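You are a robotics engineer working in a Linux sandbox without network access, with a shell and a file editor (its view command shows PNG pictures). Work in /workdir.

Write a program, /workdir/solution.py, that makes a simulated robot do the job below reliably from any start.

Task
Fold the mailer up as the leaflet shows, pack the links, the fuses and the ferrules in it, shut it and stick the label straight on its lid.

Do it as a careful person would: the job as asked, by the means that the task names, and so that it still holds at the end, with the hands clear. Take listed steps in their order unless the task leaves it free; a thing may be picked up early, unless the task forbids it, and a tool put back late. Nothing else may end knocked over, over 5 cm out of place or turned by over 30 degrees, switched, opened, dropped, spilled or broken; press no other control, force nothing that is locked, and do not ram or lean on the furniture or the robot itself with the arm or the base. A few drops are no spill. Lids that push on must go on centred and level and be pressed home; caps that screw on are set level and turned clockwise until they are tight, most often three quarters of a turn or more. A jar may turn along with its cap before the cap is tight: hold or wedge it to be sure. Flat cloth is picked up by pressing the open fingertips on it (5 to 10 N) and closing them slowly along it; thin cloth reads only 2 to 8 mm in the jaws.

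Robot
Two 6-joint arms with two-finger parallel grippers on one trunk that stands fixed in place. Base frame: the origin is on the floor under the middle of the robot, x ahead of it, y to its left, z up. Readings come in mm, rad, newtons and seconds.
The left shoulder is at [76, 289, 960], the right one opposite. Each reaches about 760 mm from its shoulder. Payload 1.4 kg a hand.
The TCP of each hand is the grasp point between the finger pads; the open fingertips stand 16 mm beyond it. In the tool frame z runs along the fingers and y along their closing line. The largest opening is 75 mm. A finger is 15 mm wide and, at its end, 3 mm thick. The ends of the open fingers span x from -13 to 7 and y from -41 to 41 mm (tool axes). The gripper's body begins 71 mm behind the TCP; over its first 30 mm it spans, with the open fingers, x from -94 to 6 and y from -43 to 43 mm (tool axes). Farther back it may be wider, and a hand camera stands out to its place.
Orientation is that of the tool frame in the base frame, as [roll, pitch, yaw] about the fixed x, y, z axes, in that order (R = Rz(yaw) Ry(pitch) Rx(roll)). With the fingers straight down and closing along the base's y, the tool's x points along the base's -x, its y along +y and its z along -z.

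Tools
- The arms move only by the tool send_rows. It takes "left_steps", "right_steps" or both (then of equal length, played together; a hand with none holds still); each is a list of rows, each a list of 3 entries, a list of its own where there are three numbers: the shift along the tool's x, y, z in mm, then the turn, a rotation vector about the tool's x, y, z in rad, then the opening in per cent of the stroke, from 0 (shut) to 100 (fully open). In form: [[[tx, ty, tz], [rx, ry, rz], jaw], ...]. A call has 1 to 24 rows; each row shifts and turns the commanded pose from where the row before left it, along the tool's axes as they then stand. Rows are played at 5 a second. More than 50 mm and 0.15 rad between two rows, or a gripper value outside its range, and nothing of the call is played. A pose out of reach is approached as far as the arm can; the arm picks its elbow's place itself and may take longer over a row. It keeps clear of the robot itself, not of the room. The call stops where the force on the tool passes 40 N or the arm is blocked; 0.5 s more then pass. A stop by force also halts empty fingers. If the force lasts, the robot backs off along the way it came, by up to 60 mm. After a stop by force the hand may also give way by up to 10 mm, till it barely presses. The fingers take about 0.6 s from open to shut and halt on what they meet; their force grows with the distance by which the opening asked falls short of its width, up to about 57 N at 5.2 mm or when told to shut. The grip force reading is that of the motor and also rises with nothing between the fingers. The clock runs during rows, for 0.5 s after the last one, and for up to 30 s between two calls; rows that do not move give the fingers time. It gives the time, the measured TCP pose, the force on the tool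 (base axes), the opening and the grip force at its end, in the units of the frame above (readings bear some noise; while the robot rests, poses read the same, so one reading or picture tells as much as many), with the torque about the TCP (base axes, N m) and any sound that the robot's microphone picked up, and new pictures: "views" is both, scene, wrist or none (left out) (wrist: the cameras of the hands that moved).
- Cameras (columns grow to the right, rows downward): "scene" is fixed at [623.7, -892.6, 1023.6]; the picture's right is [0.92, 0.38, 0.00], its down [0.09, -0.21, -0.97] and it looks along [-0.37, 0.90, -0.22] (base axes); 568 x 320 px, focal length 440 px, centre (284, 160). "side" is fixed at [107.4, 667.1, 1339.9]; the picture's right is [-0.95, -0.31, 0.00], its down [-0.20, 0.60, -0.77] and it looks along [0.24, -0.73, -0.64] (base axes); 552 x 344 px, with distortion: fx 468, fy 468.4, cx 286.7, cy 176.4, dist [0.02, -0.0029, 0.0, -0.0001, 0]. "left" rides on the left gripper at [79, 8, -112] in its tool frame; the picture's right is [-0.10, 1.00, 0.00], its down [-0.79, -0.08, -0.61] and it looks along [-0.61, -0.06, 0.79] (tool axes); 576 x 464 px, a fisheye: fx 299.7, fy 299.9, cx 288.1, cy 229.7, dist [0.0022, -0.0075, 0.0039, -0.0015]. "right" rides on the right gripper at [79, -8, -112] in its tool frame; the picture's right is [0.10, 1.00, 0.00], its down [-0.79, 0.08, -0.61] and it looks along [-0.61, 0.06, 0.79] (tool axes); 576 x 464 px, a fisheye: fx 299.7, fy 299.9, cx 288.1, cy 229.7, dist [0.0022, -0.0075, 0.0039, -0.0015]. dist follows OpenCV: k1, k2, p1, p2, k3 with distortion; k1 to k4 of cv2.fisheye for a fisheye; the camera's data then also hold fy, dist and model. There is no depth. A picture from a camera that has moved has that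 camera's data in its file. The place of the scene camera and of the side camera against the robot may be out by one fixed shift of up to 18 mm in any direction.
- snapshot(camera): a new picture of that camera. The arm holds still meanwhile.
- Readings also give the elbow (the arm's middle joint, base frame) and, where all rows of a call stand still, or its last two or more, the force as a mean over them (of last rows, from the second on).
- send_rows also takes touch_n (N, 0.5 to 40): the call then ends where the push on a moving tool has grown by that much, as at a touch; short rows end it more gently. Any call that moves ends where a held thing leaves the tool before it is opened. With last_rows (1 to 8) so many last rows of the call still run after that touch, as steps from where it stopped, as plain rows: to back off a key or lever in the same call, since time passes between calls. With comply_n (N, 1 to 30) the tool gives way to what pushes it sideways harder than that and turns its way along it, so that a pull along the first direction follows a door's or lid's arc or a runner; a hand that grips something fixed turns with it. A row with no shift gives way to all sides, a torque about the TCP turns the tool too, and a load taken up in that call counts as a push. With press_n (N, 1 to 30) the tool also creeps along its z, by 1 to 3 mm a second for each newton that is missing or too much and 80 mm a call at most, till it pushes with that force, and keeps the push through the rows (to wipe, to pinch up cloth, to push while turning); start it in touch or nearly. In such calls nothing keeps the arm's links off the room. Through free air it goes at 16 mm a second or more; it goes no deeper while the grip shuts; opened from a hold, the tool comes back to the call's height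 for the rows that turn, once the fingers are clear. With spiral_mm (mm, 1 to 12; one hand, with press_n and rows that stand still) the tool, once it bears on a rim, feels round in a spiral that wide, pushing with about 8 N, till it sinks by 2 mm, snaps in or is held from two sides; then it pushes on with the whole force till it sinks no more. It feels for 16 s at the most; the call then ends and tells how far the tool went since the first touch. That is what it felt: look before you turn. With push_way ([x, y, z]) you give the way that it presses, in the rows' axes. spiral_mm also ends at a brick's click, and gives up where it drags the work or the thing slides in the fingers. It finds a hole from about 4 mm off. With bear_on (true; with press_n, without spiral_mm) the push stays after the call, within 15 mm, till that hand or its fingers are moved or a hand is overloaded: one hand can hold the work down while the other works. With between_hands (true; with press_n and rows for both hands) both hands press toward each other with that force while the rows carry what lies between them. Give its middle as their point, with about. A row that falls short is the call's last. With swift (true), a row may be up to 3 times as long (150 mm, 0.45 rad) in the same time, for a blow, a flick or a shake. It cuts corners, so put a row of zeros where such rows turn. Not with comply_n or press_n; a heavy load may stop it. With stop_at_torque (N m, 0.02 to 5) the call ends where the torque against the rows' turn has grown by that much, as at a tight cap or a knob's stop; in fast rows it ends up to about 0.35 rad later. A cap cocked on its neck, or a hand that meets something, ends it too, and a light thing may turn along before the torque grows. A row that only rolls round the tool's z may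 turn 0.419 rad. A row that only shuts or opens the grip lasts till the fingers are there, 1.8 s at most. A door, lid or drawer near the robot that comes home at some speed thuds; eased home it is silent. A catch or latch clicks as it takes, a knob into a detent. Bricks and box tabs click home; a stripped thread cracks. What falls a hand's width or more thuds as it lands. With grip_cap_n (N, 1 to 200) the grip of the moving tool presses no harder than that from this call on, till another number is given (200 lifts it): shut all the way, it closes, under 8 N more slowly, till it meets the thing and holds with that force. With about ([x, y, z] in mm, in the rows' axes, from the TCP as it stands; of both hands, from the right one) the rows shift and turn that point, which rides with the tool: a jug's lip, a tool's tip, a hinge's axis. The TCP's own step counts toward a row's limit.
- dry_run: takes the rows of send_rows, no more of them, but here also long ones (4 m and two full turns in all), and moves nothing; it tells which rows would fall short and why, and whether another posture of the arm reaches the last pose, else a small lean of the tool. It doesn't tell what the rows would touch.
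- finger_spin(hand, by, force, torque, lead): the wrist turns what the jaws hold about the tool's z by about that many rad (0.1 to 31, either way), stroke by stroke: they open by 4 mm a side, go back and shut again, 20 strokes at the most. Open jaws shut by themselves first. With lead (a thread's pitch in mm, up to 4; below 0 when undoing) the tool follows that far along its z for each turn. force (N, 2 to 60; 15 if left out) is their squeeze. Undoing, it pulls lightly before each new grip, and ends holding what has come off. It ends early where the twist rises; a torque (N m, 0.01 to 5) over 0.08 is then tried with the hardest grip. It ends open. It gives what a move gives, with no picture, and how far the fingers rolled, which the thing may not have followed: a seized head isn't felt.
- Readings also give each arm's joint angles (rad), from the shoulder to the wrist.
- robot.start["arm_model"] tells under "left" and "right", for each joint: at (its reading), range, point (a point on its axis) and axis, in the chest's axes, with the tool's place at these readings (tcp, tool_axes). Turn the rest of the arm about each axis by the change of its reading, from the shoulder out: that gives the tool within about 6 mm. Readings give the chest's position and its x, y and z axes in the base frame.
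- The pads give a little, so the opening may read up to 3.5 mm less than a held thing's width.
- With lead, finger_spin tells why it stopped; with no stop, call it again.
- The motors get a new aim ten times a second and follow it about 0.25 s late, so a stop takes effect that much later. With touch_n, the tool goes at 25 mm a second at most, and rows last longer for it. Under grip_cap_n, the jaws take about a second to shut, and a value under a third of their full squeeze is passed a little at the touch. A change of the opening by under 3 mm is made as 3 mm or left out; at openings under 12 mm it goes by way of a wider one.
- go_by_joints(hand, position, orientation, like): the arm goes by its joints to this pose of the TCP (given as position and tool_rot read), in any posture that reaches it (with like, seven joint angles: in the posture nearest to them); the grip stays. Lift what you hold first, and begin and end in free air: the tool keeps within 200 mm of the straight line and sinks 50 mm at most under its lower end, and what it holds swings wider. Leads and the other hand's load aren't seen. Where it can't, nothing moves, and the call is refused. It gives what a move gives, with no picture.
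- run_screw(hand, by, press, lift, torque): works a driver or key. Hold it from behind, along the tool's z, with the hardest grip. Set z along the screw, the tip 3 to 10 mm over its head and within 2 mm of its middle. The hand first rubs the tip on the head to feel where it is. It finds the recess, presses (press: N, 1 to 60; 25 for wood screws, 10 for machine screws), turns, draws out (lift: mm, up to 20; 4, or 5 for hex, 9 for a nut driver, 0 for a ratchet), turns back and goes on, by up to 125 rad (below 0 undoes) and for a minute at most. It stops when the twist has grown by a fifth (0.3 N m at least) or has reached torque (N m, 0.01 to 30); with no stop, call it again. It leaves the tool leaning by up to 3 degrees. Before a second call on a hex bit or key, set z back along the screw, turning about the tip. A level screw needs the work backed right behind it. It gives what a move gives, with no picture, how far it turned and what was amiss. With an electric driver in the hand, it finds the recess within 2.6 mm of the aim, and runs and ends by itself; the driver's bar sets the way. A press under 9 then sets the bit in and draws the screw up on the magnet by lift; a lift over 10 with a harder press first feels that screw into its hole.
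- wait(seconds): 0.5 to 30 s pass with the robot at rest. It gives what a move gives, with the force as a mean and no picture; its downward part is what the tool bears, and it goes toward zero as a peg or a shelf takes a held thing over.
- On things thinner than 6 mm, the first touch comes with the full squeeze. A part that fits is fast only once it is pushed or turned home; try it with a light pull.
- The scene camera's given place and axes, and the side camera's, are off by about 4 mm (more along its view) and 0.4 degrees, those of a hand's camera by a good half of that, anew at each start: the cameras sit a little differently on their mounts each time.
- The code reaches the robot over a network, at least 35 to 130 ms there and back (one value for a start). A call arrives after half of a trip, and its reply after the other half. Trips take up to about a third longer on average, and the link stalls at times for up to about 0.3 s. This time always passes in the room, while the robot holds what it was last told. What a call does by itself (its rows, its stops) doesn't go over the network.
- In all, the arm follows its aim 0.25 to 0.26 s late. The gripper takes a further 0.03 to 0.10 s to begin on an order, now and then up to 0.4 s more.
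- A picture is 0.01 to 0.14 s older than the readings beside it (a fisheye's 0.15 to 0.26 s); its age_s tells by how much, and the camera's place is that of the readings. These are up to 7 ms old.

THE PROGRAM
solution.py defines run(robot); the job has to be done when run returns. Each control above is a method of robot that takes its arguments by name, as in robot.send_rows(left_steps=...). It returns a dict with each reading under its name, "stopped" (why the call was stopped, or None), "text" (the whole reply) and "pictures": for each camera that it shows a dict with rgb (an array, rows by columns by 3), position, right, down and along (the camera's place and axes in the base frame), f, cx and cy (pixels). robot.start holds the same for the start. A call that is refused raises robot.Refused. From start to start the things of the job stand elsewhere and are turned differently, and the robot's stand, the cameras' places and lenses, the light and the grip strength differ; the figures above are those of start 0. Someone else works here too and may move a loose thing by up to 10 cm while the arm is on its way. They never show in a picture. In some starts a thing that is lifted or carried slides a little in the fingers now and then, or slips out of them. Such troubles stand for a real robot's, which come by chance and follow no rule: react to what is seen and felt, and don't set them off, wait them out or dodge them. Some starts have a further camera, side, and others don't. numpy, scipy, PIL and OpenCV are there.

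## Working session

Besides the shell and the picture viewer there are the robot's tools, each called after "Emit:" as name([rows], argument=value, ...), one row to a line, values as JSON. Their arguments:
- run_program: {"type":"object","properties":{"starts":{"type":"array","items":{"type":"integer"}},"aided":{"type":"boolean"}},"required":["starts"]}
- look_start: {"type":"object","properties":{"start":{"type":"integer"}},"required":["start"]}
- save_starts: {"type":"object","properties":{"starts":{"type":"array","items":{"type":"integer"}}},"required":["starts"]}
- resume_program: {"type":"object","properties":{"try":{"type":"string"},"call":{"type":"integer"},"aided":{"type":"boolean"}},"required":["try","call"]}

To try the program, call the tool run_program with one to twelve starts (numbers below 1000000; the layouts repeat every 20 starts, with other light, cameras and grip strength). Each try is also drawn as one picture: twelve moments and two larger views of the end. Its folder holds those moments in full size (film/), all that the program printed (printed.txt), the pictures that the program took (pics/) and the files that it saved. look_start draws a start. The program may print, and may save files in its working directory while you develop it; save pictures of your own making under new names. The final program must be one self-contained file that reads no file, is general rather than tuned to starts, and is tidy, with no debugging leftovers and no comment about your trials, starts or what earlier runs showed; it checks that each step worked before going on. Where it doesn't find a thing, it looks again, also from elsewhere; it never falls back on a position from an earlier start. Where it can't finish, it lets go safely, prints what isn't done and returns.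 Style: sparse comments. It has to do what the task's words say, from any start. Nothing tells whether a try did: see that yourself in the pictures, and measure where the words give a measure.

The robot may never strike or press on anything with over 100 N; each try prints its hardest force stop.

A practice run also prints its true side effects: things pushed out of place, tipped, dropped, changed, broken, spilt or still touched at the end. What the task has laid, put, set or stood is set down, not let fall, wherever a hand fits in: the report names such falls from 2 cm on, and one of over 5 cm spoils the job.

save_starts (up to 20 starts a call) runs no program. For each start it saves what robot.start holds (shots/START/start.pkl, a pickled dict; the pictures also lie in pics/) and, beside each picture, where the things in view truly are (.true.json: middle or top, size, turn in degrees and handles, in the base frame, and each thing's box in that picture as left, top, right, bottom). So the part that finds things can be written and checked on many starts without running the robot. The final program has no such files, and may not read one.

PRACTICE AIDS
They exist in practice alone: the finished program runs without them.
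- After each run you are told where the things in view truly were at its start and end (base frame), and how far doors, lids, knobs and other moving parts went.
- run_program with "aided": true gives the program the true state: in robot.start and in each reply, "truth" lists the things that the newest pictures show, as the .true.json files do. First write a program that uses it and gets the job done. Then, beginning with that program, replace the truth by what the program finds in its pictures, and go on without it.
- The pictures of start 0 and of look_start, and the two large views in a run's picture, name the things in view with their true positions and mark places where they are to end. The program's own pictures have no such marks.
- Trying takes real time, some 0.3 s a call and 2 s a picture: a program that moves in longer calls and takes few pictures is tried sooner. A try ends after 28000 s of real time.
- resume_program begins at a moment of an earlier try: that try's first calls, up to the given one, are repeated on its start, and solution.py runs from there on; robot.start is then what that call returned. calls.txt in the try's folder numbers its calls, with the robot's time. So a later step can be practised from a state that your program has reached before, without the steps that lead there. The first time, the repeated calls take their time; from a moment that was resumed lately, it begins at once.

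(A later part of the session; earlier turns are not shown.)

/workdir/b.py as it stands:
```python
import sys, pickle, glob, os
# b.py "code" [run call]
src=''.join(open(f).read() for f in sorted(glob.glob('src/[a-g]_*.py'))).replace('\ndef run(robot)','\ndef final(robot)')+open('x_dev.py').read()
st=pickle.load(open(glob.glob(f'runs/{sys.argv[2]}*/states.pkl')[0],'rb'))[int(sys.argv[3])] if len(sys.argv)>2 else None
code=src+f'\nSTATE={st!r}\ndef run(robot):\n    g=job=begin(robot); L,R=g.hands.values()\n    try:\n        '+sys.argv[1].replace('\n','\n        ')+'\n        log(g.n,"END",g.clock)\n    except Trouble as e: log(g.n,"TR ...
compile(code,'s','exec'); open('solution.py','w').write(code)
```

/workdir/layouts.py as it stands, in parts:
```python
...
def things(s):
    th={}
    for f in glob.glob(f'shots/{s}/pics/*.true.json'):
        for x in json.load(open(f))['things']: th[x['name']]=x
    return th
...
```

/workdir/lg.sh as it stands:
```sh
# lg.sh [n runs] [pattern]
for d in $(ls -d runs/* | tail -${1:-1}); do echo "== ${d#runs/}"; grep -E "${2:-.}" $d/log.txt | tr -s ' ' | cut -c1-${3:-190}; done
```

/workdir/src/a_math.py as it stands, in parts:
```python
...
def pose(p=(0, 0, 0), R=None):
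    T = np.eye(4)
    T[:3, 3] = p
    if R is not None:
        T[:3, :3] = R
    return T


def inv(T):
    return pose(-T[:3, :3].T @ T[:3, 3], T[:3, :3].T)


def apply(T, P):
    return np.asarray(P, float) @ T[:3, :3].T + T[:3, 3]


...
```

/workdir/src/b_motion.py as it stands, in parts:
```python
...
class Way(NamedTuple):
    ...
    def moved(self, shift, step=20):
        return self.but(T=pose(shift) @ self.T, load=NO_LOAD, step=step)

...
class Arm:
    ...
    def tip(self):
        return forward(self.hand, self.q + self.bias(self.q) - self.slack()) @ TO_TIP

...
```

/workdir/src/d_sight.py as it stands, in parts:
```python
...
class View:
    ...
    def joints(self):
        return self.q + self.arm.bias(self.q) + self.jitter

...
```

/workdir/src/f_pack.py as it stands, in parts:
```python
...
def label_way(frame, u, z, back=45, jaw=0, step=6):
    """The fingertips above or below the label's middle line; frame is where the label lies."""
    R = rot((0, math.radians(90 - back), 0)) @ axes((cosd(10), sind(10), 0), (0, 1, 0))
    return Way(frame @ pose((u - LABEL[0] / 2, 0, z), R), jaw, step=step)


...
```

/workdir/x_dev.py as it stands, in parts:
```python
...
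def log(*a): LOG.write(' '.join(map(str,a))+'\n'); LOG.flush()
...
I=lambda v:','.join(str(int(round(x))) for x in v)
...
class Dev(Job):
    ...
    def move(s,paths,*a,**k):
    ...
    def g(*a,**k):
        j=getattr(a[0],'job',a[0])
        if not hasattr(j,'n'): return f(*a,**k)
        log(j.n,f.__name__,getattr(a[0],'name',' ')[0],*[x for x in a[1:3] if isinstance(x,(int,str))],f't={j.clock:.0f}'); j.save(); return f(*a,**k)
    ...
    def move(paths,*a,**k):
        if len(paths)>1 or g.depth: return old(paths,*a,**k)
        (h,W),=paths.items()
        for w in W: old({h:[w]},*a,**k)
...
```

Emit:
resume_program(try="119_start73", call=417, aided=true)

```text
start 73: the program ran to its end; ended at 792 s after 8 calls; force stops 0; side effects: none; picture: runs/124_start73/film.png
truly, at the start (base frame, mm): mailer middle [317.0, -21.0, 721.0], turned -69.0 degrees; links middle [535.0, -149.0, 737.0], turned -1.0 degrees; mailer inside top [321.0, -20.0, 723.0], turned -69.0 degrees; fuses middle [533.0, -227.0, 737.0], turned -1.0 degrees; ferrules middle [532.0, -305.0, 737.0], turned -1.0 degrees; label middle [434.0, 360.0, 795.0], turned -89.0 degrees; mailer left outer wall middle [273.0, 89.0, 721.0], turned to -0.0 degrees (shut 90.0, open 0.0); mailer left wall top middle [259.0, 125.0, 721.0], turned to -0.0 degrees (shut 90.0, open 0.0); mailer left front ear middle [200.0, 43.0, 721.0], turned to -0.0 degrees (shut 90.0, open 0.0); mailer left inner wall middle [245.0, 161.0, 721.0], turned to -0.0 degrees (shut 90.0, open 0.0); mailer left back ear middle [359.0, 105.0, 721.0], turned to 0.0 degrees (shut 90.0, open 0.0); mailer front wall middle [236.0, -53.0, 721.0], turned to 0.0 degrees (shut 90.0, open 0.0); mailer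 back wall middle [398.0, 11.0, 721.0], turned to -0.0 degrees (shut 90.0, open 0.0); mailer left lid wing middle [441.0, 133.0, 721.0], turned to 0.0 degrees (shut 90.0, open 0.0); mailer lid middle [478.0, 42.0, 721.0], turned to -0.0 degrees (shut 90.0, open 0.0); mailer right front ear middle [275.0, -148.0, 721.0], turned to -0.0 degrees (shut 90.0, open 0.0)
truly, at the end (base frame, mm): mailer middle [391.0, -4.0, 721.0], turned -90.0 degrees; links middle [398.0, -5.0, 731.0], turned 2.0 degrees; mailer inside top [395.0, -4.0, 723.0], turned -90.0 degrees; fuses middle [399.0, -4.0, 747.0], turned 1.0 degrees; ferrules middle [394.0, -3.0, 763.0], turned 2.0 degrees; label middle [435.0, 360.0, 795.0], turned -86.0 degrees; label feeder middle [479.0, 361.0, 757.0], turned -88.0 degrees; mailer right wall top middle [392.0, -84.0, 793.0], turned to 84.9 degrees (shut 90.0, open 0.0); mailer right outer wall middle [392.0, -87.0, 757.0], turned to 89.6 degrees (shut 90.0, open 0.0); mailer right front ear middle [363.0, -84.0, 756.0], turned to 89.5 degrees (shut 90.0, open 0.0); mailer right inner wall middle [392.0, -80.0, 758.0], turned to 94.5 degrees (shut 90.0, open 0.0); mailer right lid wing middle [394.0, -74.0, 764.0], turned to 94.0 degrees (shut 90.0, open 0.0); mailer right back ear middle [420.0, -83.0, 755.0], turned to 89.5 degrees (shut 90.0, open 0.0); mailer lid middle [391.0, -4.0, 790.0], turned to 91.5 degrees (shut 90.0, open 0.0); spares board middle [525.0, -227.0, 724.0], turned -91.0 degrees; mailer tuck flap middle [342.0, -4.0, 756.0], turned to 88.1 degrees (shut 90.0, open 0.0)
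truly, parts that move: mailer left outer wall turns from 90 (shut) to 0 (open) degrees: -0 at the start, -0 to 90.5 on the way, 89.6 at the end; mailer left wall top turns from 90 (shut) to 0 (open) degrees: -0 at the start, -0.7 to 94.4 on the way, 94.2 at the end; mailer left front ear turns from 90 (shut) to 0 (open) degrees: -0 at the start, -49.1 to 166.2 on the way, 89.5 at the end; mailer left inner wall turns from 90 (shut) to 0 (open) degrees: -0 at the start, -0 to 125.1 on the way, 85.2 at the end; mailer left back ear turns from 90 (shut) to 0 (open) degrees: 0 at the start, -53.8 to 164.9 on the way, 89.5 at the end; mailer front wall turns from 90 (shut) to 0 (open) degrees: 0 at the start, 0 to 154.5 on the way, 89.3 at the end; mailer back wall turns from 90 (shut) to 0 (open) degrees: -0 at the start, -1.2 to 155.5 on the way, 91.1 at the end; mailer left lid wing turns from 90 (shut) to 0 (open) degrees: 0 at the start, -0.1 to 149.9 on the way, 89.2 at the end
```

```bash
cd /workdir; ./lg.sh 1 . 150; python3 -c "
import cv2,numpy as np,glob
F=sorted(glob.glob(sorted(glob.glob('runs/*'))[-1]+'/pics/*_left.png'))[-8:]
ims=[cv2.resize(cv2.imread(f)[60:270,200:400],None,fx=2,fy=2,interpolation=2) for f in F]
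cv2.imwrite('v/a.png',np.vstack([np.hstack(ims[:4]),np.hstack(ims[4:])]))
"
```

```text
== 124_start73
[5]
 418 run l e1,1,3 F-2,-1,2 w27 
 419 run l e0,1,0 F-1,-1,-2 w24 
 420 run l e-2,1,0 F-1,0,-2 w20 label@43,364,79,-89,0
 421 run l e-2,1,2 F-1,-1,-4 w17 
 422 run l e3,0,4 F-1,1,-1 w14 label@49,364,85,-89,0
 423 run l e2,2,6 F0,1,1 w0 label@44,364,74,-86,2
 424 run l e2,2,6 F-1,0,0 w0 
 425 run l e2,1,6 F-1,1,-2 w0 
425 END 791.8
```

View /workdir/v/a.png

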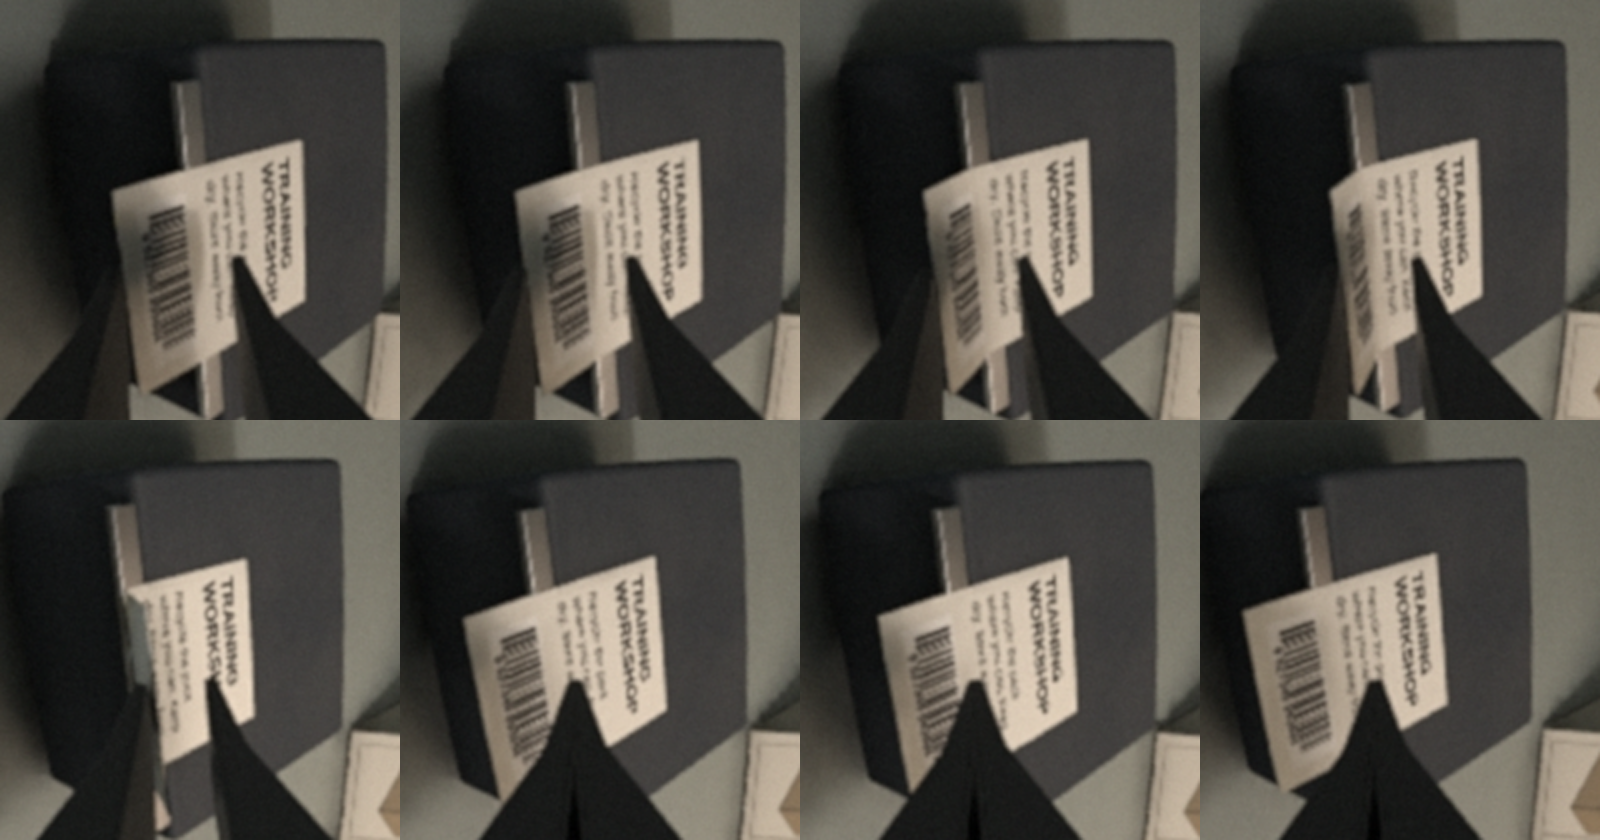

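```bash
cd /workdir; cat > peel.sh <<'E'
# peel.sh du dz run call
python3 b.py "g.fix=0; g.film='both'; g.loud=1; frame=g.things['label']@pose(($1,0,$2)); hand=L
def at(frame, u, z, jaw=0, step=5):
    room = [back for back in (45, 41, 37) if hand.arm.joints(label_way(frame, -30, 0, back))[1] > 0.08]
    way = label_way(frame, u, z, max(room, default=33), jaw, step)
    return way.moved(way.T[:3, 1] * jaw / 2, step)
hand.move(at(frame, 6, -10, 28), at(frame, 10.5, -2, 19), at(frame, 13, 2, 12), *[at(frame, 17, 6)] * 4, grip_cap_n=200)
hand.move(at(frame, 18, 18), at(frame, 20, 35), at(frame, 21, 60), at(frame, 12, 95, step=12))
t=g.true['label']; log('in tool',I(apply(inv(L.arm.tip()),apply(g.gauge,t['centre']))),t['yaw'],t['tilt'])" $3 $4
E
bash peel.sh 0 0 119_start73 417
```

```text
(no output)
```

Emit:
resume_program(try="119_start73", call=417, aided=true)

```text
start 73: the program ran to its end; ended at 790 s after 2 calls; force stops 0; side effects: none; picture: runs/125_start73/film.png
truly, at the start (base frame, mm): mailer middle [317.0, -21.0, 721.0], turned -69.0 degrees; links middle [535.0, -149.0, 737.0], turned -1.0 degrees; mailer inside top [321.0, -20.0, 723.0], turned -69.0 degrees; fuses middle [533.0, -227.0, 737.0], turned -1.0 degrees; ferrules middle [532.0, -305.0, 737.0], turned -1.0 degrees; label middle [434.0, 360.0, 795.0], turned -89.0 degrees; mailer left outer wall middle [273.0, 89.0, 721.0], turned to -0.0 degrees (shut 90.0, open 0.0); mailer left wall top middle [259.0, 125.0, 721.0], turned to -0.0 degrees (shut 90.0, open 0.0); mailer left front ear middle [200.0, 43.0, 721.0], turned to -0.0 degrees (shut 90.0, open 0.0); mailer left inner wall middle [245.0, 161.0, 721.0], turned to -0.0 degrees (shut 90.0, open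 0.0); mailer left back ear middle [359.0, 105.0, 721.0], turned to 0.0 degrees (shut 90.0, open 0.0); mailer front wall middle [236.0, -53.0, 721.0], turned to 0.0 degrees (shut 90.0, open 0.0); mailer back wall middle [398.0, 11.0, 721.0], turned to -0.0 degrees (shut 90.0, open 0.0); mailer left lid wing middle [441.0, 133.0, 721.0], turned to 0.0 degrees (shut 90.0, open 0.0); mailer lid middle [478.0, 42.0, 721.0], turned to -0.0 degrees (shut 90.0, open 0.0); mailer right front ear middle [275.0, -148.0, 721.0], turned to -0.0 degrees (shut 90.0, open 0.0)
truly, at the end (base frame, mm): label middle [472.0, 360.0, 795.0], turned -65.0 degrees; mailer right wall top middle [392.0, -84.0, 793.0], turned to 84.9 degrees (shut 90.0, open 0.0); mailer right outer wall middle [392.0, -87.0, 757.0], turned to 89.6 degrees (shut 90.0, open 0.0); label feeder middle [479.0, 361.0, 757.0], turned -89.0 degrees; mailer right inner wall middle [392.0, -80.0, 758.0], turned to 94.5 degrees (shut 90.0, open 0.0); mailer lid middle [391.0, -4.0, 790.0], turned to 91.5 degrees (shut 90.0, open 0.0); spares board middle [525.0, -227.0, 724.0], turned -91.0 degrees; mailer front wall middle [339.0, -4.0, 757.0], turned to 89.3 degrees (shut 90.0, open 0.0); mailer left wall top middle [391.0, 77.0, 792.0], turned to 94.2 degrees (shut 90.0, open 0.0); mailer left lid wing middle [393.0, 69.0, 764.0], turned to 89.2 degrees (shut 90.0, open 0.0); mailer left inner wall middle [391.0, 73.0, 757.0], turned to 85.2 degrees (shut 90.0, open 0.0); mailer left outer wall middle [391.0, 80.0, 757.0], turned to 89.6 degrees (shut 90.0, open 0.0); mailer leaflet middle [757.0, 20.0, 853.0], turned -94.0 degrees
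truly, parts that move: mailer left outer wall turns from 90 (shut) to 0 (open) degrees: -0 at the start, -0 to 89.6 on the way, 89.6 at the end; mailer left wall top turns from 90 (shut) to 0 (open) degrees: -0 at the start, -0 to 94.2 on the way, 94.2 at the end; mailer left front ear turns from 90 (shut) to 0 (open) degrees: -0 at the start, -0 to -0 on the way, -0 at the end; mailer left inner wall turns from 90 (shut) to 0 (open) degrees: -0 at the start, -0 to 85.2 on the way, 85.2 at the end; mailer left back ear turns from 90 (shut) to 0 (open) degrees: 0 at the start, 0 to 0 on the way, 0 at the end; mailer front wall turns from 90 (shut) to 0 (open) degrees: 0 at the start, 0 to 89.3 on the way, 89.3 at the end; mailer back wall turns from 90 (shut) to 0 (open) degrees: -0 at the start, -0 to -0 on the way, -0 at the end; mailer left lid wing turns from 90 (shut) to 0 (open) degrees: 0 at the start, 0 to 89.2 on the way, 89.2 at the end
```

```bash
cd /workdir; ./lg.sh 1 . 150; bash peel.sh 4 4 119_start73 417
```

```text
== 125_start73
 418 run l e7,1,11 F0,-1,2 w0 label@81,364,74,-65,0
 419 run l e1,1,6 F0,0,-4 w0 
in tool -25,-29,113 -65.0 0
419 END 789.6
```

Emit:
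resume_program(try="119_start73", call=417, aided=true)

```text
start 73: the program ran to its end; ended at 790 s after 2 calls; force stops 0; side effects: mb label is still touched; picture: runs/126_start73/film.png
truly, at the start (base frame, mm): mailer middle [317.0, -21.0, 721.0], turned -69.0 degrees; links middle [535.0, -149.0, 737.0], turned -1.0 degrees; mailer inside top [321.0, -20.0, 723.0], turned -69.0 degrees; fuses middle [533.0, -227.0, 737.0], turned -1.0 degrees; ferrules middle [532.0, -305.0, 737.0], turned -1.0 degrees; label middle [434.0, 360.0, 795.0], turned -89.0 degrees; mailer left outer wall middle [273.0, 89.0, 721.0], turned to -0.0 degrees (shut 90.0, open 0.0); mailer left wall top middle [259.0, 125.0, 721.0], turned to -0.0 degrees (shut 90.0, open 0.0); mailer left front ear middle [200.0, 43.0, 721.0], turned to -0.0 degrees (shut 90.0, open 0.0); mailer left inner wall middle [245.0, 161.0, 721.0], turned to -0.0 degrees (shut 90.0, open 0.0); mailer left back ear middle [359.0, 105.0, 721.0], turned to 0.0 degrees (shut 90.0, open 0.0); mailer front wall middle [236.0, -53.0, 721.0], turned to 0.0 degrees (shut 90.0, open 0.0); mailer back wall middle [398.0, 11.0, 721.0], turned to -0.0 degrees (shut 90.0, open 0.0); mailer left lid wing middle [441.0, 133.0, 721.0], turned to 0.0 degrees (shut 90.0, open 0.0); mailer lid middle [478.0, 42.0, 721.0], turned to -0.0 degrees (shut 90.0, open 0.0); mailer right front ear middle [275.0, -148.0, 721.0], turned to -0.0 degrees (shut 90.0, open 0.0)
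truly, at the end (base frame, mm): label middle [426.0, 359.0, 882.0], turned -88.0 degrees; mailer right wall top middle [392.0, -84.0, 793.0], turned to 84.9 degrees (shut 90.0, open 0.0); mailer right outer wall middle [392.0, -87.0, 757.0], turned to 89.6 degrees (shut 90.0, open 0.0); mailer right inner wall middle [392.0, -80.0, 758.0], turned to 94.5 degrees (shut 90.0, open 0.0); label feeder middle [479.0, 361.0, 757.0], turned -89.0 degrees; mailer lid middle [391.0, -4.0, 790.0], turned to 91.5 degrees (shut 90.0, open 0.0); spares board middle [525.0, -227.0, 724.0], turned -91.0 degrees; mailer front wall middle [339.0, -4.0, 757.0], turned to 89.3 degrees (shut 90.0, open 0.0); mailer left wall top middle [391.0, 77.0, 792.0], turned to 94.2 degrees (shut 90.0, open 0.0); mailer left lid wing middle [393.0, 69.0, 764.0], turned to 89.2 degrees (shut 90.0, open 0.0); mailer left inner wall middle [391.0, 73.0, 757.0], turned to 85.2 degrees (shut 90.0, open 0.0); mailer left outer wall middle [391.0, 80.0, 757.0], turned to 89.6 degrees (shut 90.0, open 0.0); mailer leaflet middle [757.0, 20.0, 853.0], turned -94.0 degrees
truly, parts that move: mailer left outer wall turns from 90 (shut) to 0 (open) degrees: -0 at the start, -0 to 89.6 on the way, 89.6 at the end; mailer left wall top turns from 90 (shut) to 0 (open) degrees: -0 at the start, -0 to 94.2 on the way, 94.2 at the end; mailer left front ear turns from 90 (shut) to 0 (open) degrees: -0 at the start, -0 to -0 on the way, -0 at the end; mailer left inner wall turns from 90 (shut) to 0 (open) degrees: -0 at the start, -0 to 85.2 on the way, 85.2 at the end; mailer left back ear turns from 90 (shut) to 0 (open) degrees: 0 at the start, 0 to 0 on the way, 0 at the end; mailer front wall turns from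 90 (shut) to 0 (open) degrees: 0 at the start, 0 to 89.3 on the way, 89.3 at the end; mailer back wall turns from 90 (shut) to 0 (open) degrees: -0 at the start, -0 to -0 on the way, -0 at the end; mailer left lid wing turns from 90 (shut) to 0 (open) degrees: 0 at the start, 0 to 89.2 on the way, 89.2 at the end
```

```bash
cd /workdir; ./lg.sh 1 . 150; bash peel.sh -4 -6 119_start73 417
```

```text
== 126_start73
 418 run l e4,2,4 F1,-1,-1 w0 label@52,365,87,-88,16
 419 run l e2,1,6 F1,-1,-3 w0 label@35,363,161,-88,47
in tool -8,-4,21 -88.0 47
419 END 789.7
```

Emit:
resume_program(try="119_start73", call=417, aided=true)

```text
start 73: the program ran to its end; ended at 790 s after 2 calls; force stops 0; side effects: mb label is still touched; picture: runs/127_start73/film.png
truly, at the start (base frame, mm): mailer middle [317.0, -21.0, 721.0], turned -69.0 degrees; links middle [535.0, -149.0, 737.0], turned -1.0 degrees; mailer inside top [321.0, -20.0, 723.0], turned -69.0 degrees; fuses middle [533.0, -227.0, 737.0], turned -1.0 degrees; ferrules middle [532.0, -305.0, 737.0], turned -1.0 degrees; label middle [434.0, 360.0, 795.0], turned -89.0 degrees; mailer left outer wall middle [273.0, 89.0, 721.0], turned to -0.0 degrees (shut 90.0, open 0.0); mailer left wall top middle [259.0, 125.0, 721.0], turned to -0.0 degrees (shut 90.0, open 0.0); mailer left front ear middle [200.0, 43.0, 721.0], turned to -0.0 degrees (shut 90.0, open 0.0); mailer left inner wall middle [245.0, 161.0, 721.0], turned to -0.0 degrees (shut 90.0, open 0.0); mailer left back ear middle [359.0, 105.0, 721.0], turned to 0.0 degrees (shut 90.0, open 0.0); mailer front wall middle [236.0, -53.0, 721.0], turned to 0.0 degrees (shut 90.0, open 0.0); mailer back wall middle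 [398.0, 11.0, 721.0], turned to -0.0 degrees (shut 90.0, open 0.0); mailer left lid wing middle [441.0, 133.0, 721.0], turned to 0.0 degrees (shut 90.0, open 0.0); mailer lid middle [478.0, 42.0, 721.0], turned to -0.0 degrees (shut 90.0, open 0.0); mailer right front ear middle [275.0, -148.0, 721.0], turned to -0.0 degrees (shut 90.0, open 0.0)
truly, at the end (base frame, mm): label middle [421.0, 360.0, 871.0], turned -88.0 degrees; mailer right wall top middle [392.0, -84.0, 793.0], turned to 84.9 degrees (shut 90.0, open 0.0); label feeder middle [479.0, 361.0, 757.0], turned -89.0 degrees; mailer right outer wall middle [392.0, -87.0, 757.0], turned to 89.6 degrees (shut 90.0, open 0.0); mailer right inner wall middle [392.0, -80.0, 758.0], turned to 94.5 degrees (shut 90.0, open 0.0); mailer lid middle [391.0, -4.0, 790.0], turned to 91.5 degrees (shut 90.0, open 0.0); spares board middle [525.0, -227.0, 724.0], turned -91.0 degrees; mailer front wall middle [339.0, -4.0, 757.0], turned to 89.3 degrees (shut 90.0, open 0.0); mailer left wall top middle [391.0, 77.0, 792.0], turned to 94.2 degrees (shut 90.0, open 0.0); mailer left lid wing middle [393.0, 69.0, 764.0], turned to 89.2 degrees (shut 90.0, open 0.0); mailer left inner wall middle [391.0, 73.0, 757.0], turned to 85.2 degrees (shut 90.0, open 0.0); mailer left outer wall middle [391.0, 80.0, 757.0], turned to 89.6 degrees (shut 90.0, open 0.0); mailer leaflet middle [757.0, 20.0, 853.0], turned -94.0 degrees
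truly, parts that move: mailer left outer wall turns from 90 (shut) to 0 (open) degrees: -0 at the start, -0 to 89.6 on the way, 89.6 at the end; mailer left wall top turns from 90 (shut) to 0 (open) degrees: -0 at the start, -0 to 94.2 on the way, 94.2 at the end; mailer left front ear turns from 90 (shut) to 0 (open) degrees: -0 at the start, -0 to -0 on the way, -0 at the end; mailer left inner wall turns from 90 (shut) to 0 (open) degrees: -0 at the start, -0 to 85.2 on the way, 85.2 at the end; mailer left back ear turns from 90 (shut) to 0 (open) degrees: 0 at the start, 0 to 0 on the way, 0 at the end; mailer front wall turns from 90 (shut) to 0 (open) degrees: 0 at the start, 0 to 89.3 on the way, 89.3 at the end; mailer back wall turns from 90 (shut) to 0 (open) degrees: -0 at the start, -0 to -0 on the way, -0 at the end; mailer left lid wing turns from 90 (shut) to 0 (open) degrees: 0 at the start, 0 to 89.2 on the way, 89.2 at the end
```

```bash
cd /workdir; ./lg.sh 1 . 150
```

```text
== 127_start73
 418 run l e6,1,9 F-1,0,1 w0 label@49,364,83,-89,2
 419 run l e2,2,6 F0,-1,-3 w0 label@30,364,150,-88,47
in tool -8,-3,23 -88.0 47
419 END 789.5
```

```bash
cd /workdir && ls && wc -l src/*.py && cat peel.sh && cat b.py
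```

```text
an.py
ang.py
b.py
build.py
calib1.pkl
calib1.py
calib2.py
calib3.py
clr.py
coll.py
coll2.py
d.py
dry.py
e1.py
e2.py
ed.py
f.sh
fing.py
fitcap.py
flatfit.py
geo.py
layouts.py
lg.sh
log.txt
lq.sh
lr.sh
mini.py
mont.py
old
peel.sh
pics
r
rep.py
runs
scan.py
see.py
shots
solution.py
src
st
start0
steps.py
steps_keep.py
steps_old.py
steps_v2.py
steps_v3.py
t.py
t2.py
t3.py
tab.py
v
w
x_cal.py
x_calib.py
x_card.py
x_dev.py
x_rig.py
  150 src/a_math.py
  182 src/b_motion.py
  120 src/c_card.py
  489 src/d_sight.py
  378 src/e_fold.py
  234 src/f_pack.py
  272 src/g_run.py
 1825 total
# peel.sh du dz run call
python3 b.py "g.fix=0; g.film='both'; g.loud=1; frame=g.things['label']@pose(($1,0,$2)); hand=L
def at(frame, u, z, jaw=0, step=5):
    room = [back for back in (45, 41, 37) if hand.arm.joints(label_way(frame, -30, 0, back))[1] > 0.08]
    way = label_way(frame, u, z, max(room, default=33), jaw, step)
    return way.moved(way.T[:3, 1] * jaw / 2, step)
hand.move(at(frame, 6, -10, 28), at(frame, 10.5, -2, 19), at(frame, 13, 2, 12), *[at(frame, 17, 6)] * 4, grip_cap_n=200)
hand.move(at(frame, 18, 18), at(frame, 20, 35), at(frame, 21, 60), at(frame, 12, 95, step=12))
t=g.true['label']; log('in tool',I(apply(inv(L.arm.tip()),apply(g.gauge,t['centre']))),t['yaw'],t['tilt'])" $3 $4
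import sys, pickle, glob, os
# b.py "code" [run call]
src=''.join(open(f).read() for f in sorted(glob.glob('src/[a-g]_*.py'))).replace('\ndef run(robot)','\ndef final(robot)')+open('x_dev.py').read()
st=pickle.load(open(glob.glob(f'runs/{sys.argv[2]}*/states.pkl')[0],'rb'))[int(sys.argv[3])] if len(sys.argv)>2 else None
code=src+f'\nSTATE={st!r}\ndef run(robot):\n    g=job=begin(robot); L,R=g.hands.values()\n    try:\n        '+sys.argv[1].replace('\n','\n        ')+'\n        log(g.n,"END",g.clock)\n    except Trouble as e: log(g.n,"TROUBLE",str(e)[:150])\n    except Exception:\n        import traceback; log(traceback.format_exc()[-700:])\n    finally: g.dump()\n'
compile(code,'s','exec'); open('solution.py','w').write(code)
```

```bash
cd /workdir && cat src/a_*.py src/b_*.py src/c_*.py
```

```text
import math
import re
from contextlib import suppress
from typing import NamedTuple

import cv2
import numpy as np
from numpy.linalg import norm
from scipy.linalg import block_diag
from scipy.ndimage import map_coordinates
from scipy.spatial.transform import Rotation

HANDS = LEFT, RIGHT = 'left', 'right'
OTHER = {LEFT: RIGHT, RIGHT: LEFT}
UP = np.array([0.0, 0.0, 1.0])
TIP = 16.0


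# ---------------------------------------------------------------- geometry

def sind(a):
    return math.sin(math.radians(a))


def cosd(a):
    return math.cos(math.radians(a))


def tand(a):
    return math.tan(math.radians(a))


def atand(t):
    return math.degrees(math.atan(t))


def unit(v):
    v = np.asarray(v, float)
    return v / norm(v)


def rot(v):
    return cv2.Rodrigues(np.asarray(v, float))[0]


def rotvec(R):
    return Rotation.from_matrix(R).as_rotvec()


def pose(p=(0, 0, 0), R=None):
    T = np.eye(4)
    T[:3, 3] = p
    if R is not None:
        T[:3, :3] = R
    return T


def inv(T):
    return pose(-T[:3, :3].T @ T[:3, 3], T[:3, :3].T)


def apply(T, P):
    return np.asarray(P, float) @ T[:3, :3].T + T[:3, 3]


def screw(point, axis, angle):
    R = rot(np.asarray(axis, float) * angle)
    return pose(point - R @ point, R)


def twist(x):
    return pose(x[:3], rot(x[3:6]))


def gap(A, B):
    return np.r_[B[:3, 3] - A[:3, 3], rotvec(B[:3, :3] @ A[:3, :3].T)]


def blend(A, B, s):
    d = gap(A, B) * s
    return pose(A[:3, 3] + d[:3], rot(d[3:]) @ A[:3, :3])


def axes(z, x):
    z = unit(z)
    x = unit(x - z * np.dot(x, z))
    return np.c_[x, np.cross(z, x), z]


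def flat(x, y, z, yaw):
    return pose((x, y, z), rot(UP * yaw))


def yaw_of(T):
    return math.atan2(T[1, 0], T[0, 0])


def wrap(a):
    return (a + math.pi) % (2 * math.pi) - math.pi


# -------------------------------------------------------------- kinematics

SIDE = {'left': 1, 'right': -1}
JOINT_AT = np.array([[60, 0, 919.1], [80, 0, 960], [80, 0, 1224], [325, 0, 1284], [399, 0, 1323.5], [434.3, 0, 1284]])
JOINT_ZERO = np.array([0, 0, math.pi / 2, 0, math.pi / 2, 0])
JOINT_LOW = np.array([-2.583, -1.535, 0.035, -1.535, 0.035, -2.059])
JOINT_HIGH = np.array([3.019, 2.059, 3.054, 1.535, 3.106, 2.059])
TOOL_ZERO = pose((565.3, 0, 1240), axes((1, 0, 0), (0, 0, -1)))
UPPER, FORE, FORE_TILT = 264.0, math.hypot(245, 60), math.atan2(60, 245)


def chain(hand, q):
    """The tool's pose, and each joint's point and axis, at joint angles q."""
    s = SIDE[hand]
    ways = np.array([[0, 0, -s], [0, 1, 0], [0, 1, 0], [0, 1, 0], [0, 0, s], [-s, 0, 0]], float)
    T = pose((0, 300 * s, 0))
    points, turned = [], []
    for at, way, angle in zip(JOINT_AT, ways, q - JOINT_ZERO):
        points.append(apply(T, at))
        turned.append(T[:3, :3] @ way)
        T = T @ screw(at, way, angle)
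    return T @ TOOL_ZERO, np.array(points), np.array(turned)


def forward(hand, q):
    return chain(hand, q)[0]


def inverse(hand, T):
    """Elbow-up joint angles for a tool pose, and their least margin to a limit (negative: out of reach)."""
    s = SIDE[hand]
    w = apply(T, (-44, 0, -166.3)) - (60, 300 * s, 960)
    heading = math.atan2(w[1], w[0])
    R = rot(-UP * heading) @ T[:3, :3]
    z = R[:, 2]
    pitch = math.atan2(-z[2], z[0])
    pitch += 2 * math.pi * (pitch < -2)
    swing = math.asin(np.clip(z[1], -1, 1))
    x = rot(-UP * swing) @ rot((0, -pitch, 0)) @ R[:, 0]
    roll = math.atan2(x[1], -x[2])
    r = math.hypot(w[0], w[1]) - 20 - 74 * math.cos(pitch)
    h = w[2] + 74 * math.sin(pitch)
    c = (r * r + h * h - UPPER ** 2 - FORE ** 2) / (2 * UPPER * FORE)
    bend = math.acos(np.clip(c, -1, 1))
    lean = math.atan2(r, h) - math.atan2(FORE * math.sin(bend), UPPER + FORE * math.cos(bend))
    elbow = bend + FORE_TILT
    q = np.array([-s * heading, lean, elbow, pitch - lean - elbow + math.pi / 2, math.pi / 2 + s * swing, -s * roll])
    margin = min((q - JOINT_LOW).min(), (JOINT_HIGH - q).min(), (0.97 - c) * 2)
    return q, margin


# ------------------------------------------------------------------ motion

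FRICTION = np.array([3, 12, 7, 5, 7, 5.5]) * 1e-3
BACKLASH = np.array([3.5, 1.5, 2, 2, 2, 7]) * 1e-3
JOINT_MIDDLE = np.array([0.5, 0.4, 1.7, 1.0, 1.4, 0.0])
STIFFNESS = np.array([80, 80, 80, 10, 10, 10]) * 1e3
FLEX = np.array([1, 0.8, 2, 2.5, 4.5, 4.5]) * 1e-6
TO_TIP = pose((0, 0, TIP))
TO_TCP = pose((0, 0, -TIP))
NO_LOAD = np.zeros(6)


class Trouble(Exception):
    """A step did not work."""


class Way(NamedTuple):
    """Fingertip pose, opening, force and torque to exert there, and mm per row on the way to it."""
    T: np.ndarray
    jaw: float
    load: np.ndarray = NO_LOAD
    step: float = 25

    def but(self, **changes):
        return self._replace(**changes)

    def pushing(self, force, at=(0, 0, 0)):
        return self.but(load=self.load + np.r_[force, np.cross(self.T[:3, :3] @ at, force)])

    def moved(self, shift, step=20):
        return self.but(T=pose(shift) @ self.T, load=NO_LOAD, step=step)

    def drawn_back(self, by, step=15):
        return self.moved(-by * self.T[:3, 2], step)


def read_pose(reply, hand):
    return pose(reply[hand + '_position'], Rotation.from_euler('xyz', reply[hand + '_tool_rot']).as_matrix())


def camera_pose(picture):
    return pose(picture['position'], axes(picture['along'], picture['right']))


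class Arm:
    """Turns wanted fingertip poses and loads into rows for one soft arm."""

    def __init__(self, hand, reply):
        self.hand = hand
        self.error = np.zeros(18)
        self.white = None
        self.trim = np.zeros(6)
        self.drag = np.zeros(6)
        self.read(reply)
        self.command, self.adrift = read_pose(reply, hand), True
        self.mount = inv(self.command) @ camera_pose(reply['pictures'][hand])
        self.aim = Way(self.tip(), 75.0)

    def read(self, reply):
        self.q = inverse(self.hand, read_pose(reply, self.hand))[0]
        self.width = reply[self.hand + '_gripper_width']
        self.force = np.array(reply[self.hand + '_force'])

    def bias(self, q):
        """True less read joint angles; error holds their offsets and slopes, then the camera's misplacement."""
        return self.error[:6] + self.error[6:12] * (q - JOINT_MIDDLE)

    def slack(self):
        return BACKLASH * self.drag / FRICTION

    def torque(self, way):
        _, points, turns = chain(self.hand, self.joints(way)[0])
        return np.cross(turns, way.T[:3, 3] - points) @ way.load[:3] + turns @ way.load[3:]

    def tip(self):
        return forward(self.hand, self.q + self.bias(self.q) - self.slack()) @ TO_TIP

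    def joints(self, way):
        return inverse(self.hand, way.T @ TO_TCP)

    def expand(self, ways):
        out, a = [], self.aim
        for b in ways:
            d, load = gap(a.T, b.T), b.load - a.load
            n = 1 + int(max(norm(d[:3]) / b.step, norm(d[3:]) / 0.105, abs(b.jaw - a.jaw) / 20,
                            norm(load[:3]) / 3, norm(load[3:]) / 300))
            out += [Way(blend(a.T, b.T, s), a.jaw + (b.jaw - a.jaw) * s, a.load + load * s, b.step)
                    for s in np.arange(1, n + 1) / n]
            a = b
        return out

    def rows(self, ways):
        rows, last = [], self.joints(self.aim)[0]
        for way in ways:
            q = self.joints(way)[0]
            self.drag = np.clip(self.drag + 4 * (q - last), -FRICTION, FRICTION)
            last = q
            q = q - self.bias(q) + self.slack() + self.trim + self.drag + self.torque(way) / STIFFNESS
            E = inv(self.command) @ forward(self.hand, q)
            x = np.r_[E[:3, 3], rotvec(E[:3, :3])]
            x /= max(1, norm(x[:3]) / 49, norm(x[3:]) / 0.148)
            self.command = self.command @ twist(x)
            rows.append([x[:3].tolist(), x[3:].tolist(), float(np.clip(way.jaw / 0.75, 0, 100))])
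        return rows

    def learn_sag(self):
        self.trim += 0.7 * np.clip(self.joints(self.aim)[0] - self.bias(self.q) + self.slack() - self.q, -0.06, 0.06)

    def restart(self):
        """After a stop the command is the measured pose, and the arm has sagged from it."""
        self.command, self.adrift = forward(self.hand, self.q + self.trim * (self.aim.load[2] > -5)), True
        self.aim = Way(self.tip(), self.aim.jaw)


class Rig:
    """Both arms and the newest readings."""

    def __init__(self, robot):
        self.robot = robot
        self.arms = {hand: Arm(hand, robot.start) for hand in HANDS}
        self.heard = ''
        self.take(robot.start)

    def take(self, reply):
        for arm in self.arms.values():
            arm.read(reply)
        self.heard += ' '.join(re.findall(r'heard.*', reply.get('text', '')))
        return reply

    def aim(self, hand):
        return self.arms[hand].aim

    def wait(self, seconds):
        self.take(self.robot.wait(seconds=seconds))

    def move(self, paths, free=False, carrying=False, **options):
        """Plays each hand's ways; free tells that they end in free air."""
        plan = {hand: self.arms[hand].expand(ways) for hand, ways in paths.items()}
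        count, done = max(map(len, plan.values())), 0
        plan = {hand: ways + ways[-1:] * (count - len(ways)) for hand, ways in plan.items()}
        while done < count:
            rows = {hand + '_steps': self.arms[hand].rows(ways[done:done + 24]) for hand, ways in plan.items()}
            reply = self.take(self.robot.send_rows(**rows, views='none', **options))
            why = reply['stopped'] or ''.join(re.findall(r'\w+ hand out of reach.*', reply['text'])[:1])
            row = re.search(r'row (\d+)', why)
            done = min(count, done + (int(row.group(1)) if row else 24))
            for hand, ways in plan.items():
                self.arms[hand].aim = ways[done - 1]
            if why:
                self.after_stop(why, plan, carrying)
                done -= 'held thing' in why
                free &= done < count
        if free:
            for hand in plan:
                self.anchor(hand)
                self.arms[hand].learn_sag()

    def anchor(self, hand):
        """Rows only add to the commanded pose; a move by joints makes it known again."""
        arm = self.arms[hand]
        if arm.adrift:
            angles = Rotation.from_matrix(arm.command[:3, :3]).as_euler('xyz')
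            with suppress(self.robot.Refused):
                reply = self.take(self.robot.go_by_joints(hand=hand, position=arm.command[:3, 3].tolist(), orientation=angles.tolist(),
                                                          like=np.insert(arm.q, 2, 0).tolist()))
                arm.adrift = False
                if reply['stopped']:
                    self.after_stop(reply['stopped'], [hand], True)

    def after_stop(self, why, moving, carrying):
        """Work goes on after a row that fell a little short, or after springy card slipped between the jaws."""
        aims = {hand: arm.aim for hand, arm in self.arms.items()}
        for arm in self.arms.values():
            arm.restart()
        short = re.search(r'short by ([\d.]+) mm', why)
        if not (float(short.group(1)) < 25 if short else 'held thing' in why and not carrying):
            raise Trouble(why)
        for hand, aim in aims.items():
            if hand not in moving and aim.load.any():
                self.move({hand: [aim]})


# -------------------------------------------------------------- the mailer
# Its frame lies in the middle of the bottom: u toward the lid, v to the left. Lengths are mm, angles degrees.

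TABLE = 720.0
HALF_CARD = 1.4


class Panel(NamedTuple):
    parent: str
    hinge: tuple
    axis: tuple
    outline: list


def rect(u0, u1, v0, v1):
    return [(u0, v0), (u1, v0), (u1, v1), (u0, v1)]


def mailer_panels():
    ear = [(54.5, 79.9), (57, 127), (104, 127), (119, 103), (120.5, 79.9)]
    wing = [(125.5, 72), (127, 85), (131, 95), (142, 111), (155, 124), (167, 134), (194, 134), (216, 72)]
    inner = [(-48.3, 161.1), (48.3, 161.1), (45.5, 230), (-45.5, 230)]
    tuck = [(222.4, 68), (268, 66.5), (281, 61), (287, 47)]
    panels = {
        'bottom': Panel('', (0, 0), (0, 0), rect(-51.5, 51.5, -83.1, 83.1)),
        'front wall': Panel('bottom', (-51.5, 0), (0, 1), rect(-122.4, -51.5, -79.9, 79.9)),
        'back wall': Panel('bottom', (51.5, 0), (0, -1), rect(51.5, 122.4, -79.9, 79.9)),
        'lid': Panel('back wall', (122.4, 0), (0, -1), rect(122.4, 222.4, -72, 72)),
        'tuck flap': Panel('lid', (222.4, 0), (0, -1), tuck + [(u, -v) for u, v in reversed(tuck)])}
    for hand, s in SIDE.items():
        for name, parent, hinge, outline in (
                ('front ear', 'front wall', 79.9, [(-u, v) for u, v in ear]),
                ('back ear', 'back wall', 79.9, ear),
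                ('lid wing', 'lid', 72, wing),
                ('outer wall', 'bottom', 83.1, rect(-52.8, 52.8, 83.1, 154.2)),
                ('wall top', hand + ' outer wall', 154.2, rect(-48.5, 48.5, 154.2, 161.1)),
                ('inner wall', hand + ' wall top', 161.1, inner)):
            panels[f'{hand} {name}'] = Panel(parent, (0, s * hinge), (s, 0), [(u, s * v) for u, v in outline])
    return panels


PANELS = mailer_panels()


def panel_frames(angles):
    """Where each panel's flat coordinates lie in the mailer's frame."""
    frames = {'': np.eye(4)}
    for name, panel in PANELS.items():
        turn = screw(np.r_[panel.hinge, 0.0], np.r_[panel.axis, 0.0], math.radians(angles.get(name, 0)))
        frames[name] = frames[panel.parent] @ turn
    return frames


def forth(a):
    """Straight up at 0, toward the front at 90."""
    return np.array([-sind(a), 0, cosd(a)])


class Hand:
    """One arm's moves in the mailer's frame, mirrored so that v points to that arm's side."""

    def __init__(self, job, name):
        self.job, self.name = job, name
        self.arm = job.arms[name]
        self.mirror = np.array([1, SIDE[name], 1])
        self.keeps = False

    @property
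    def other(self):
        return self.job.hands[OTHER[self.name]]

    @property
    def aim(self):
        return self.arm.aim

    def vector(self, p):
        return self.job.box[:3, :3] @ (self.mirror * p)

    def local(self, p=(0, 0, 0)):
        return apply(inv(self.job.box) @ self.arm.tip(), p) * self.mirror

    def place(self, way):
        return apply(inv(self.job.box), way.T[:3, 3]) * self.mirror

    def way(self, p, back=0, out=0, cam=180, jaw=0, pad=0, force=(0, 0, 0), step=25):
        """Tips at p, the hand leaning back and outward, its camera toward cam; pad 1 or -1 puts one finger at p."""
        m = self.mirror
        R = axes(-m * (-tand(back), tand(out), 1), m * (cosd(cam), sind(cam), 0))
        across = R[:, 1] * np.sign(R[:, 1] @ (m * (-1, 1, 0)))
        return Way(self.job.box @ pose(m * p - pad * jaw / 2 * across, R), jaw, np.r_[self.vector(force), 0, 0, 0], step)

    def shifted(self, way, shift, step=20):
        return way.moved(self.vector(shift), step)

    def turned(self, way, point, axis, angle):
        box, m = self.job.box, self.mirror
        turn = screw(m * np.array(point, float), m * np.array(axis) * m[1], math.radians(angle))
        return way.but(T=box @ turn @ inv(box) @ way.T)

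    def flap(self, hinge, toward, along=0, **usual):
        """Ways at angle a, radius r and height n about a crease, pushing round it and pressing toward it."""
        flat_way = np.r_[toward, 0.0]

        def at(a, r, n=0, push=0, press=0, along=along, **changes):
            radial, ahead = flat_way * cosd(a) + UP * sind(a), UP * cosd(a) - flat_way * sind(a)
            p = np.r_[hinge, 0.0] + radial * r + ahead * n + along * abs(flat_way[[1, 0, 2]])
            return self.way(p, force=ahead * push - radial * press, **{**usual, **changes})
        return at

    def move(self, *ways, **options):
        self.job.move({self.name: list(ways)}, **options)

    def reach(self, *ways, **options):
        self.move(*ways, free=True, **options)

    def approach(self, *ways, **options):
        self.reach(*ways, **options)
        self.job.look()
```

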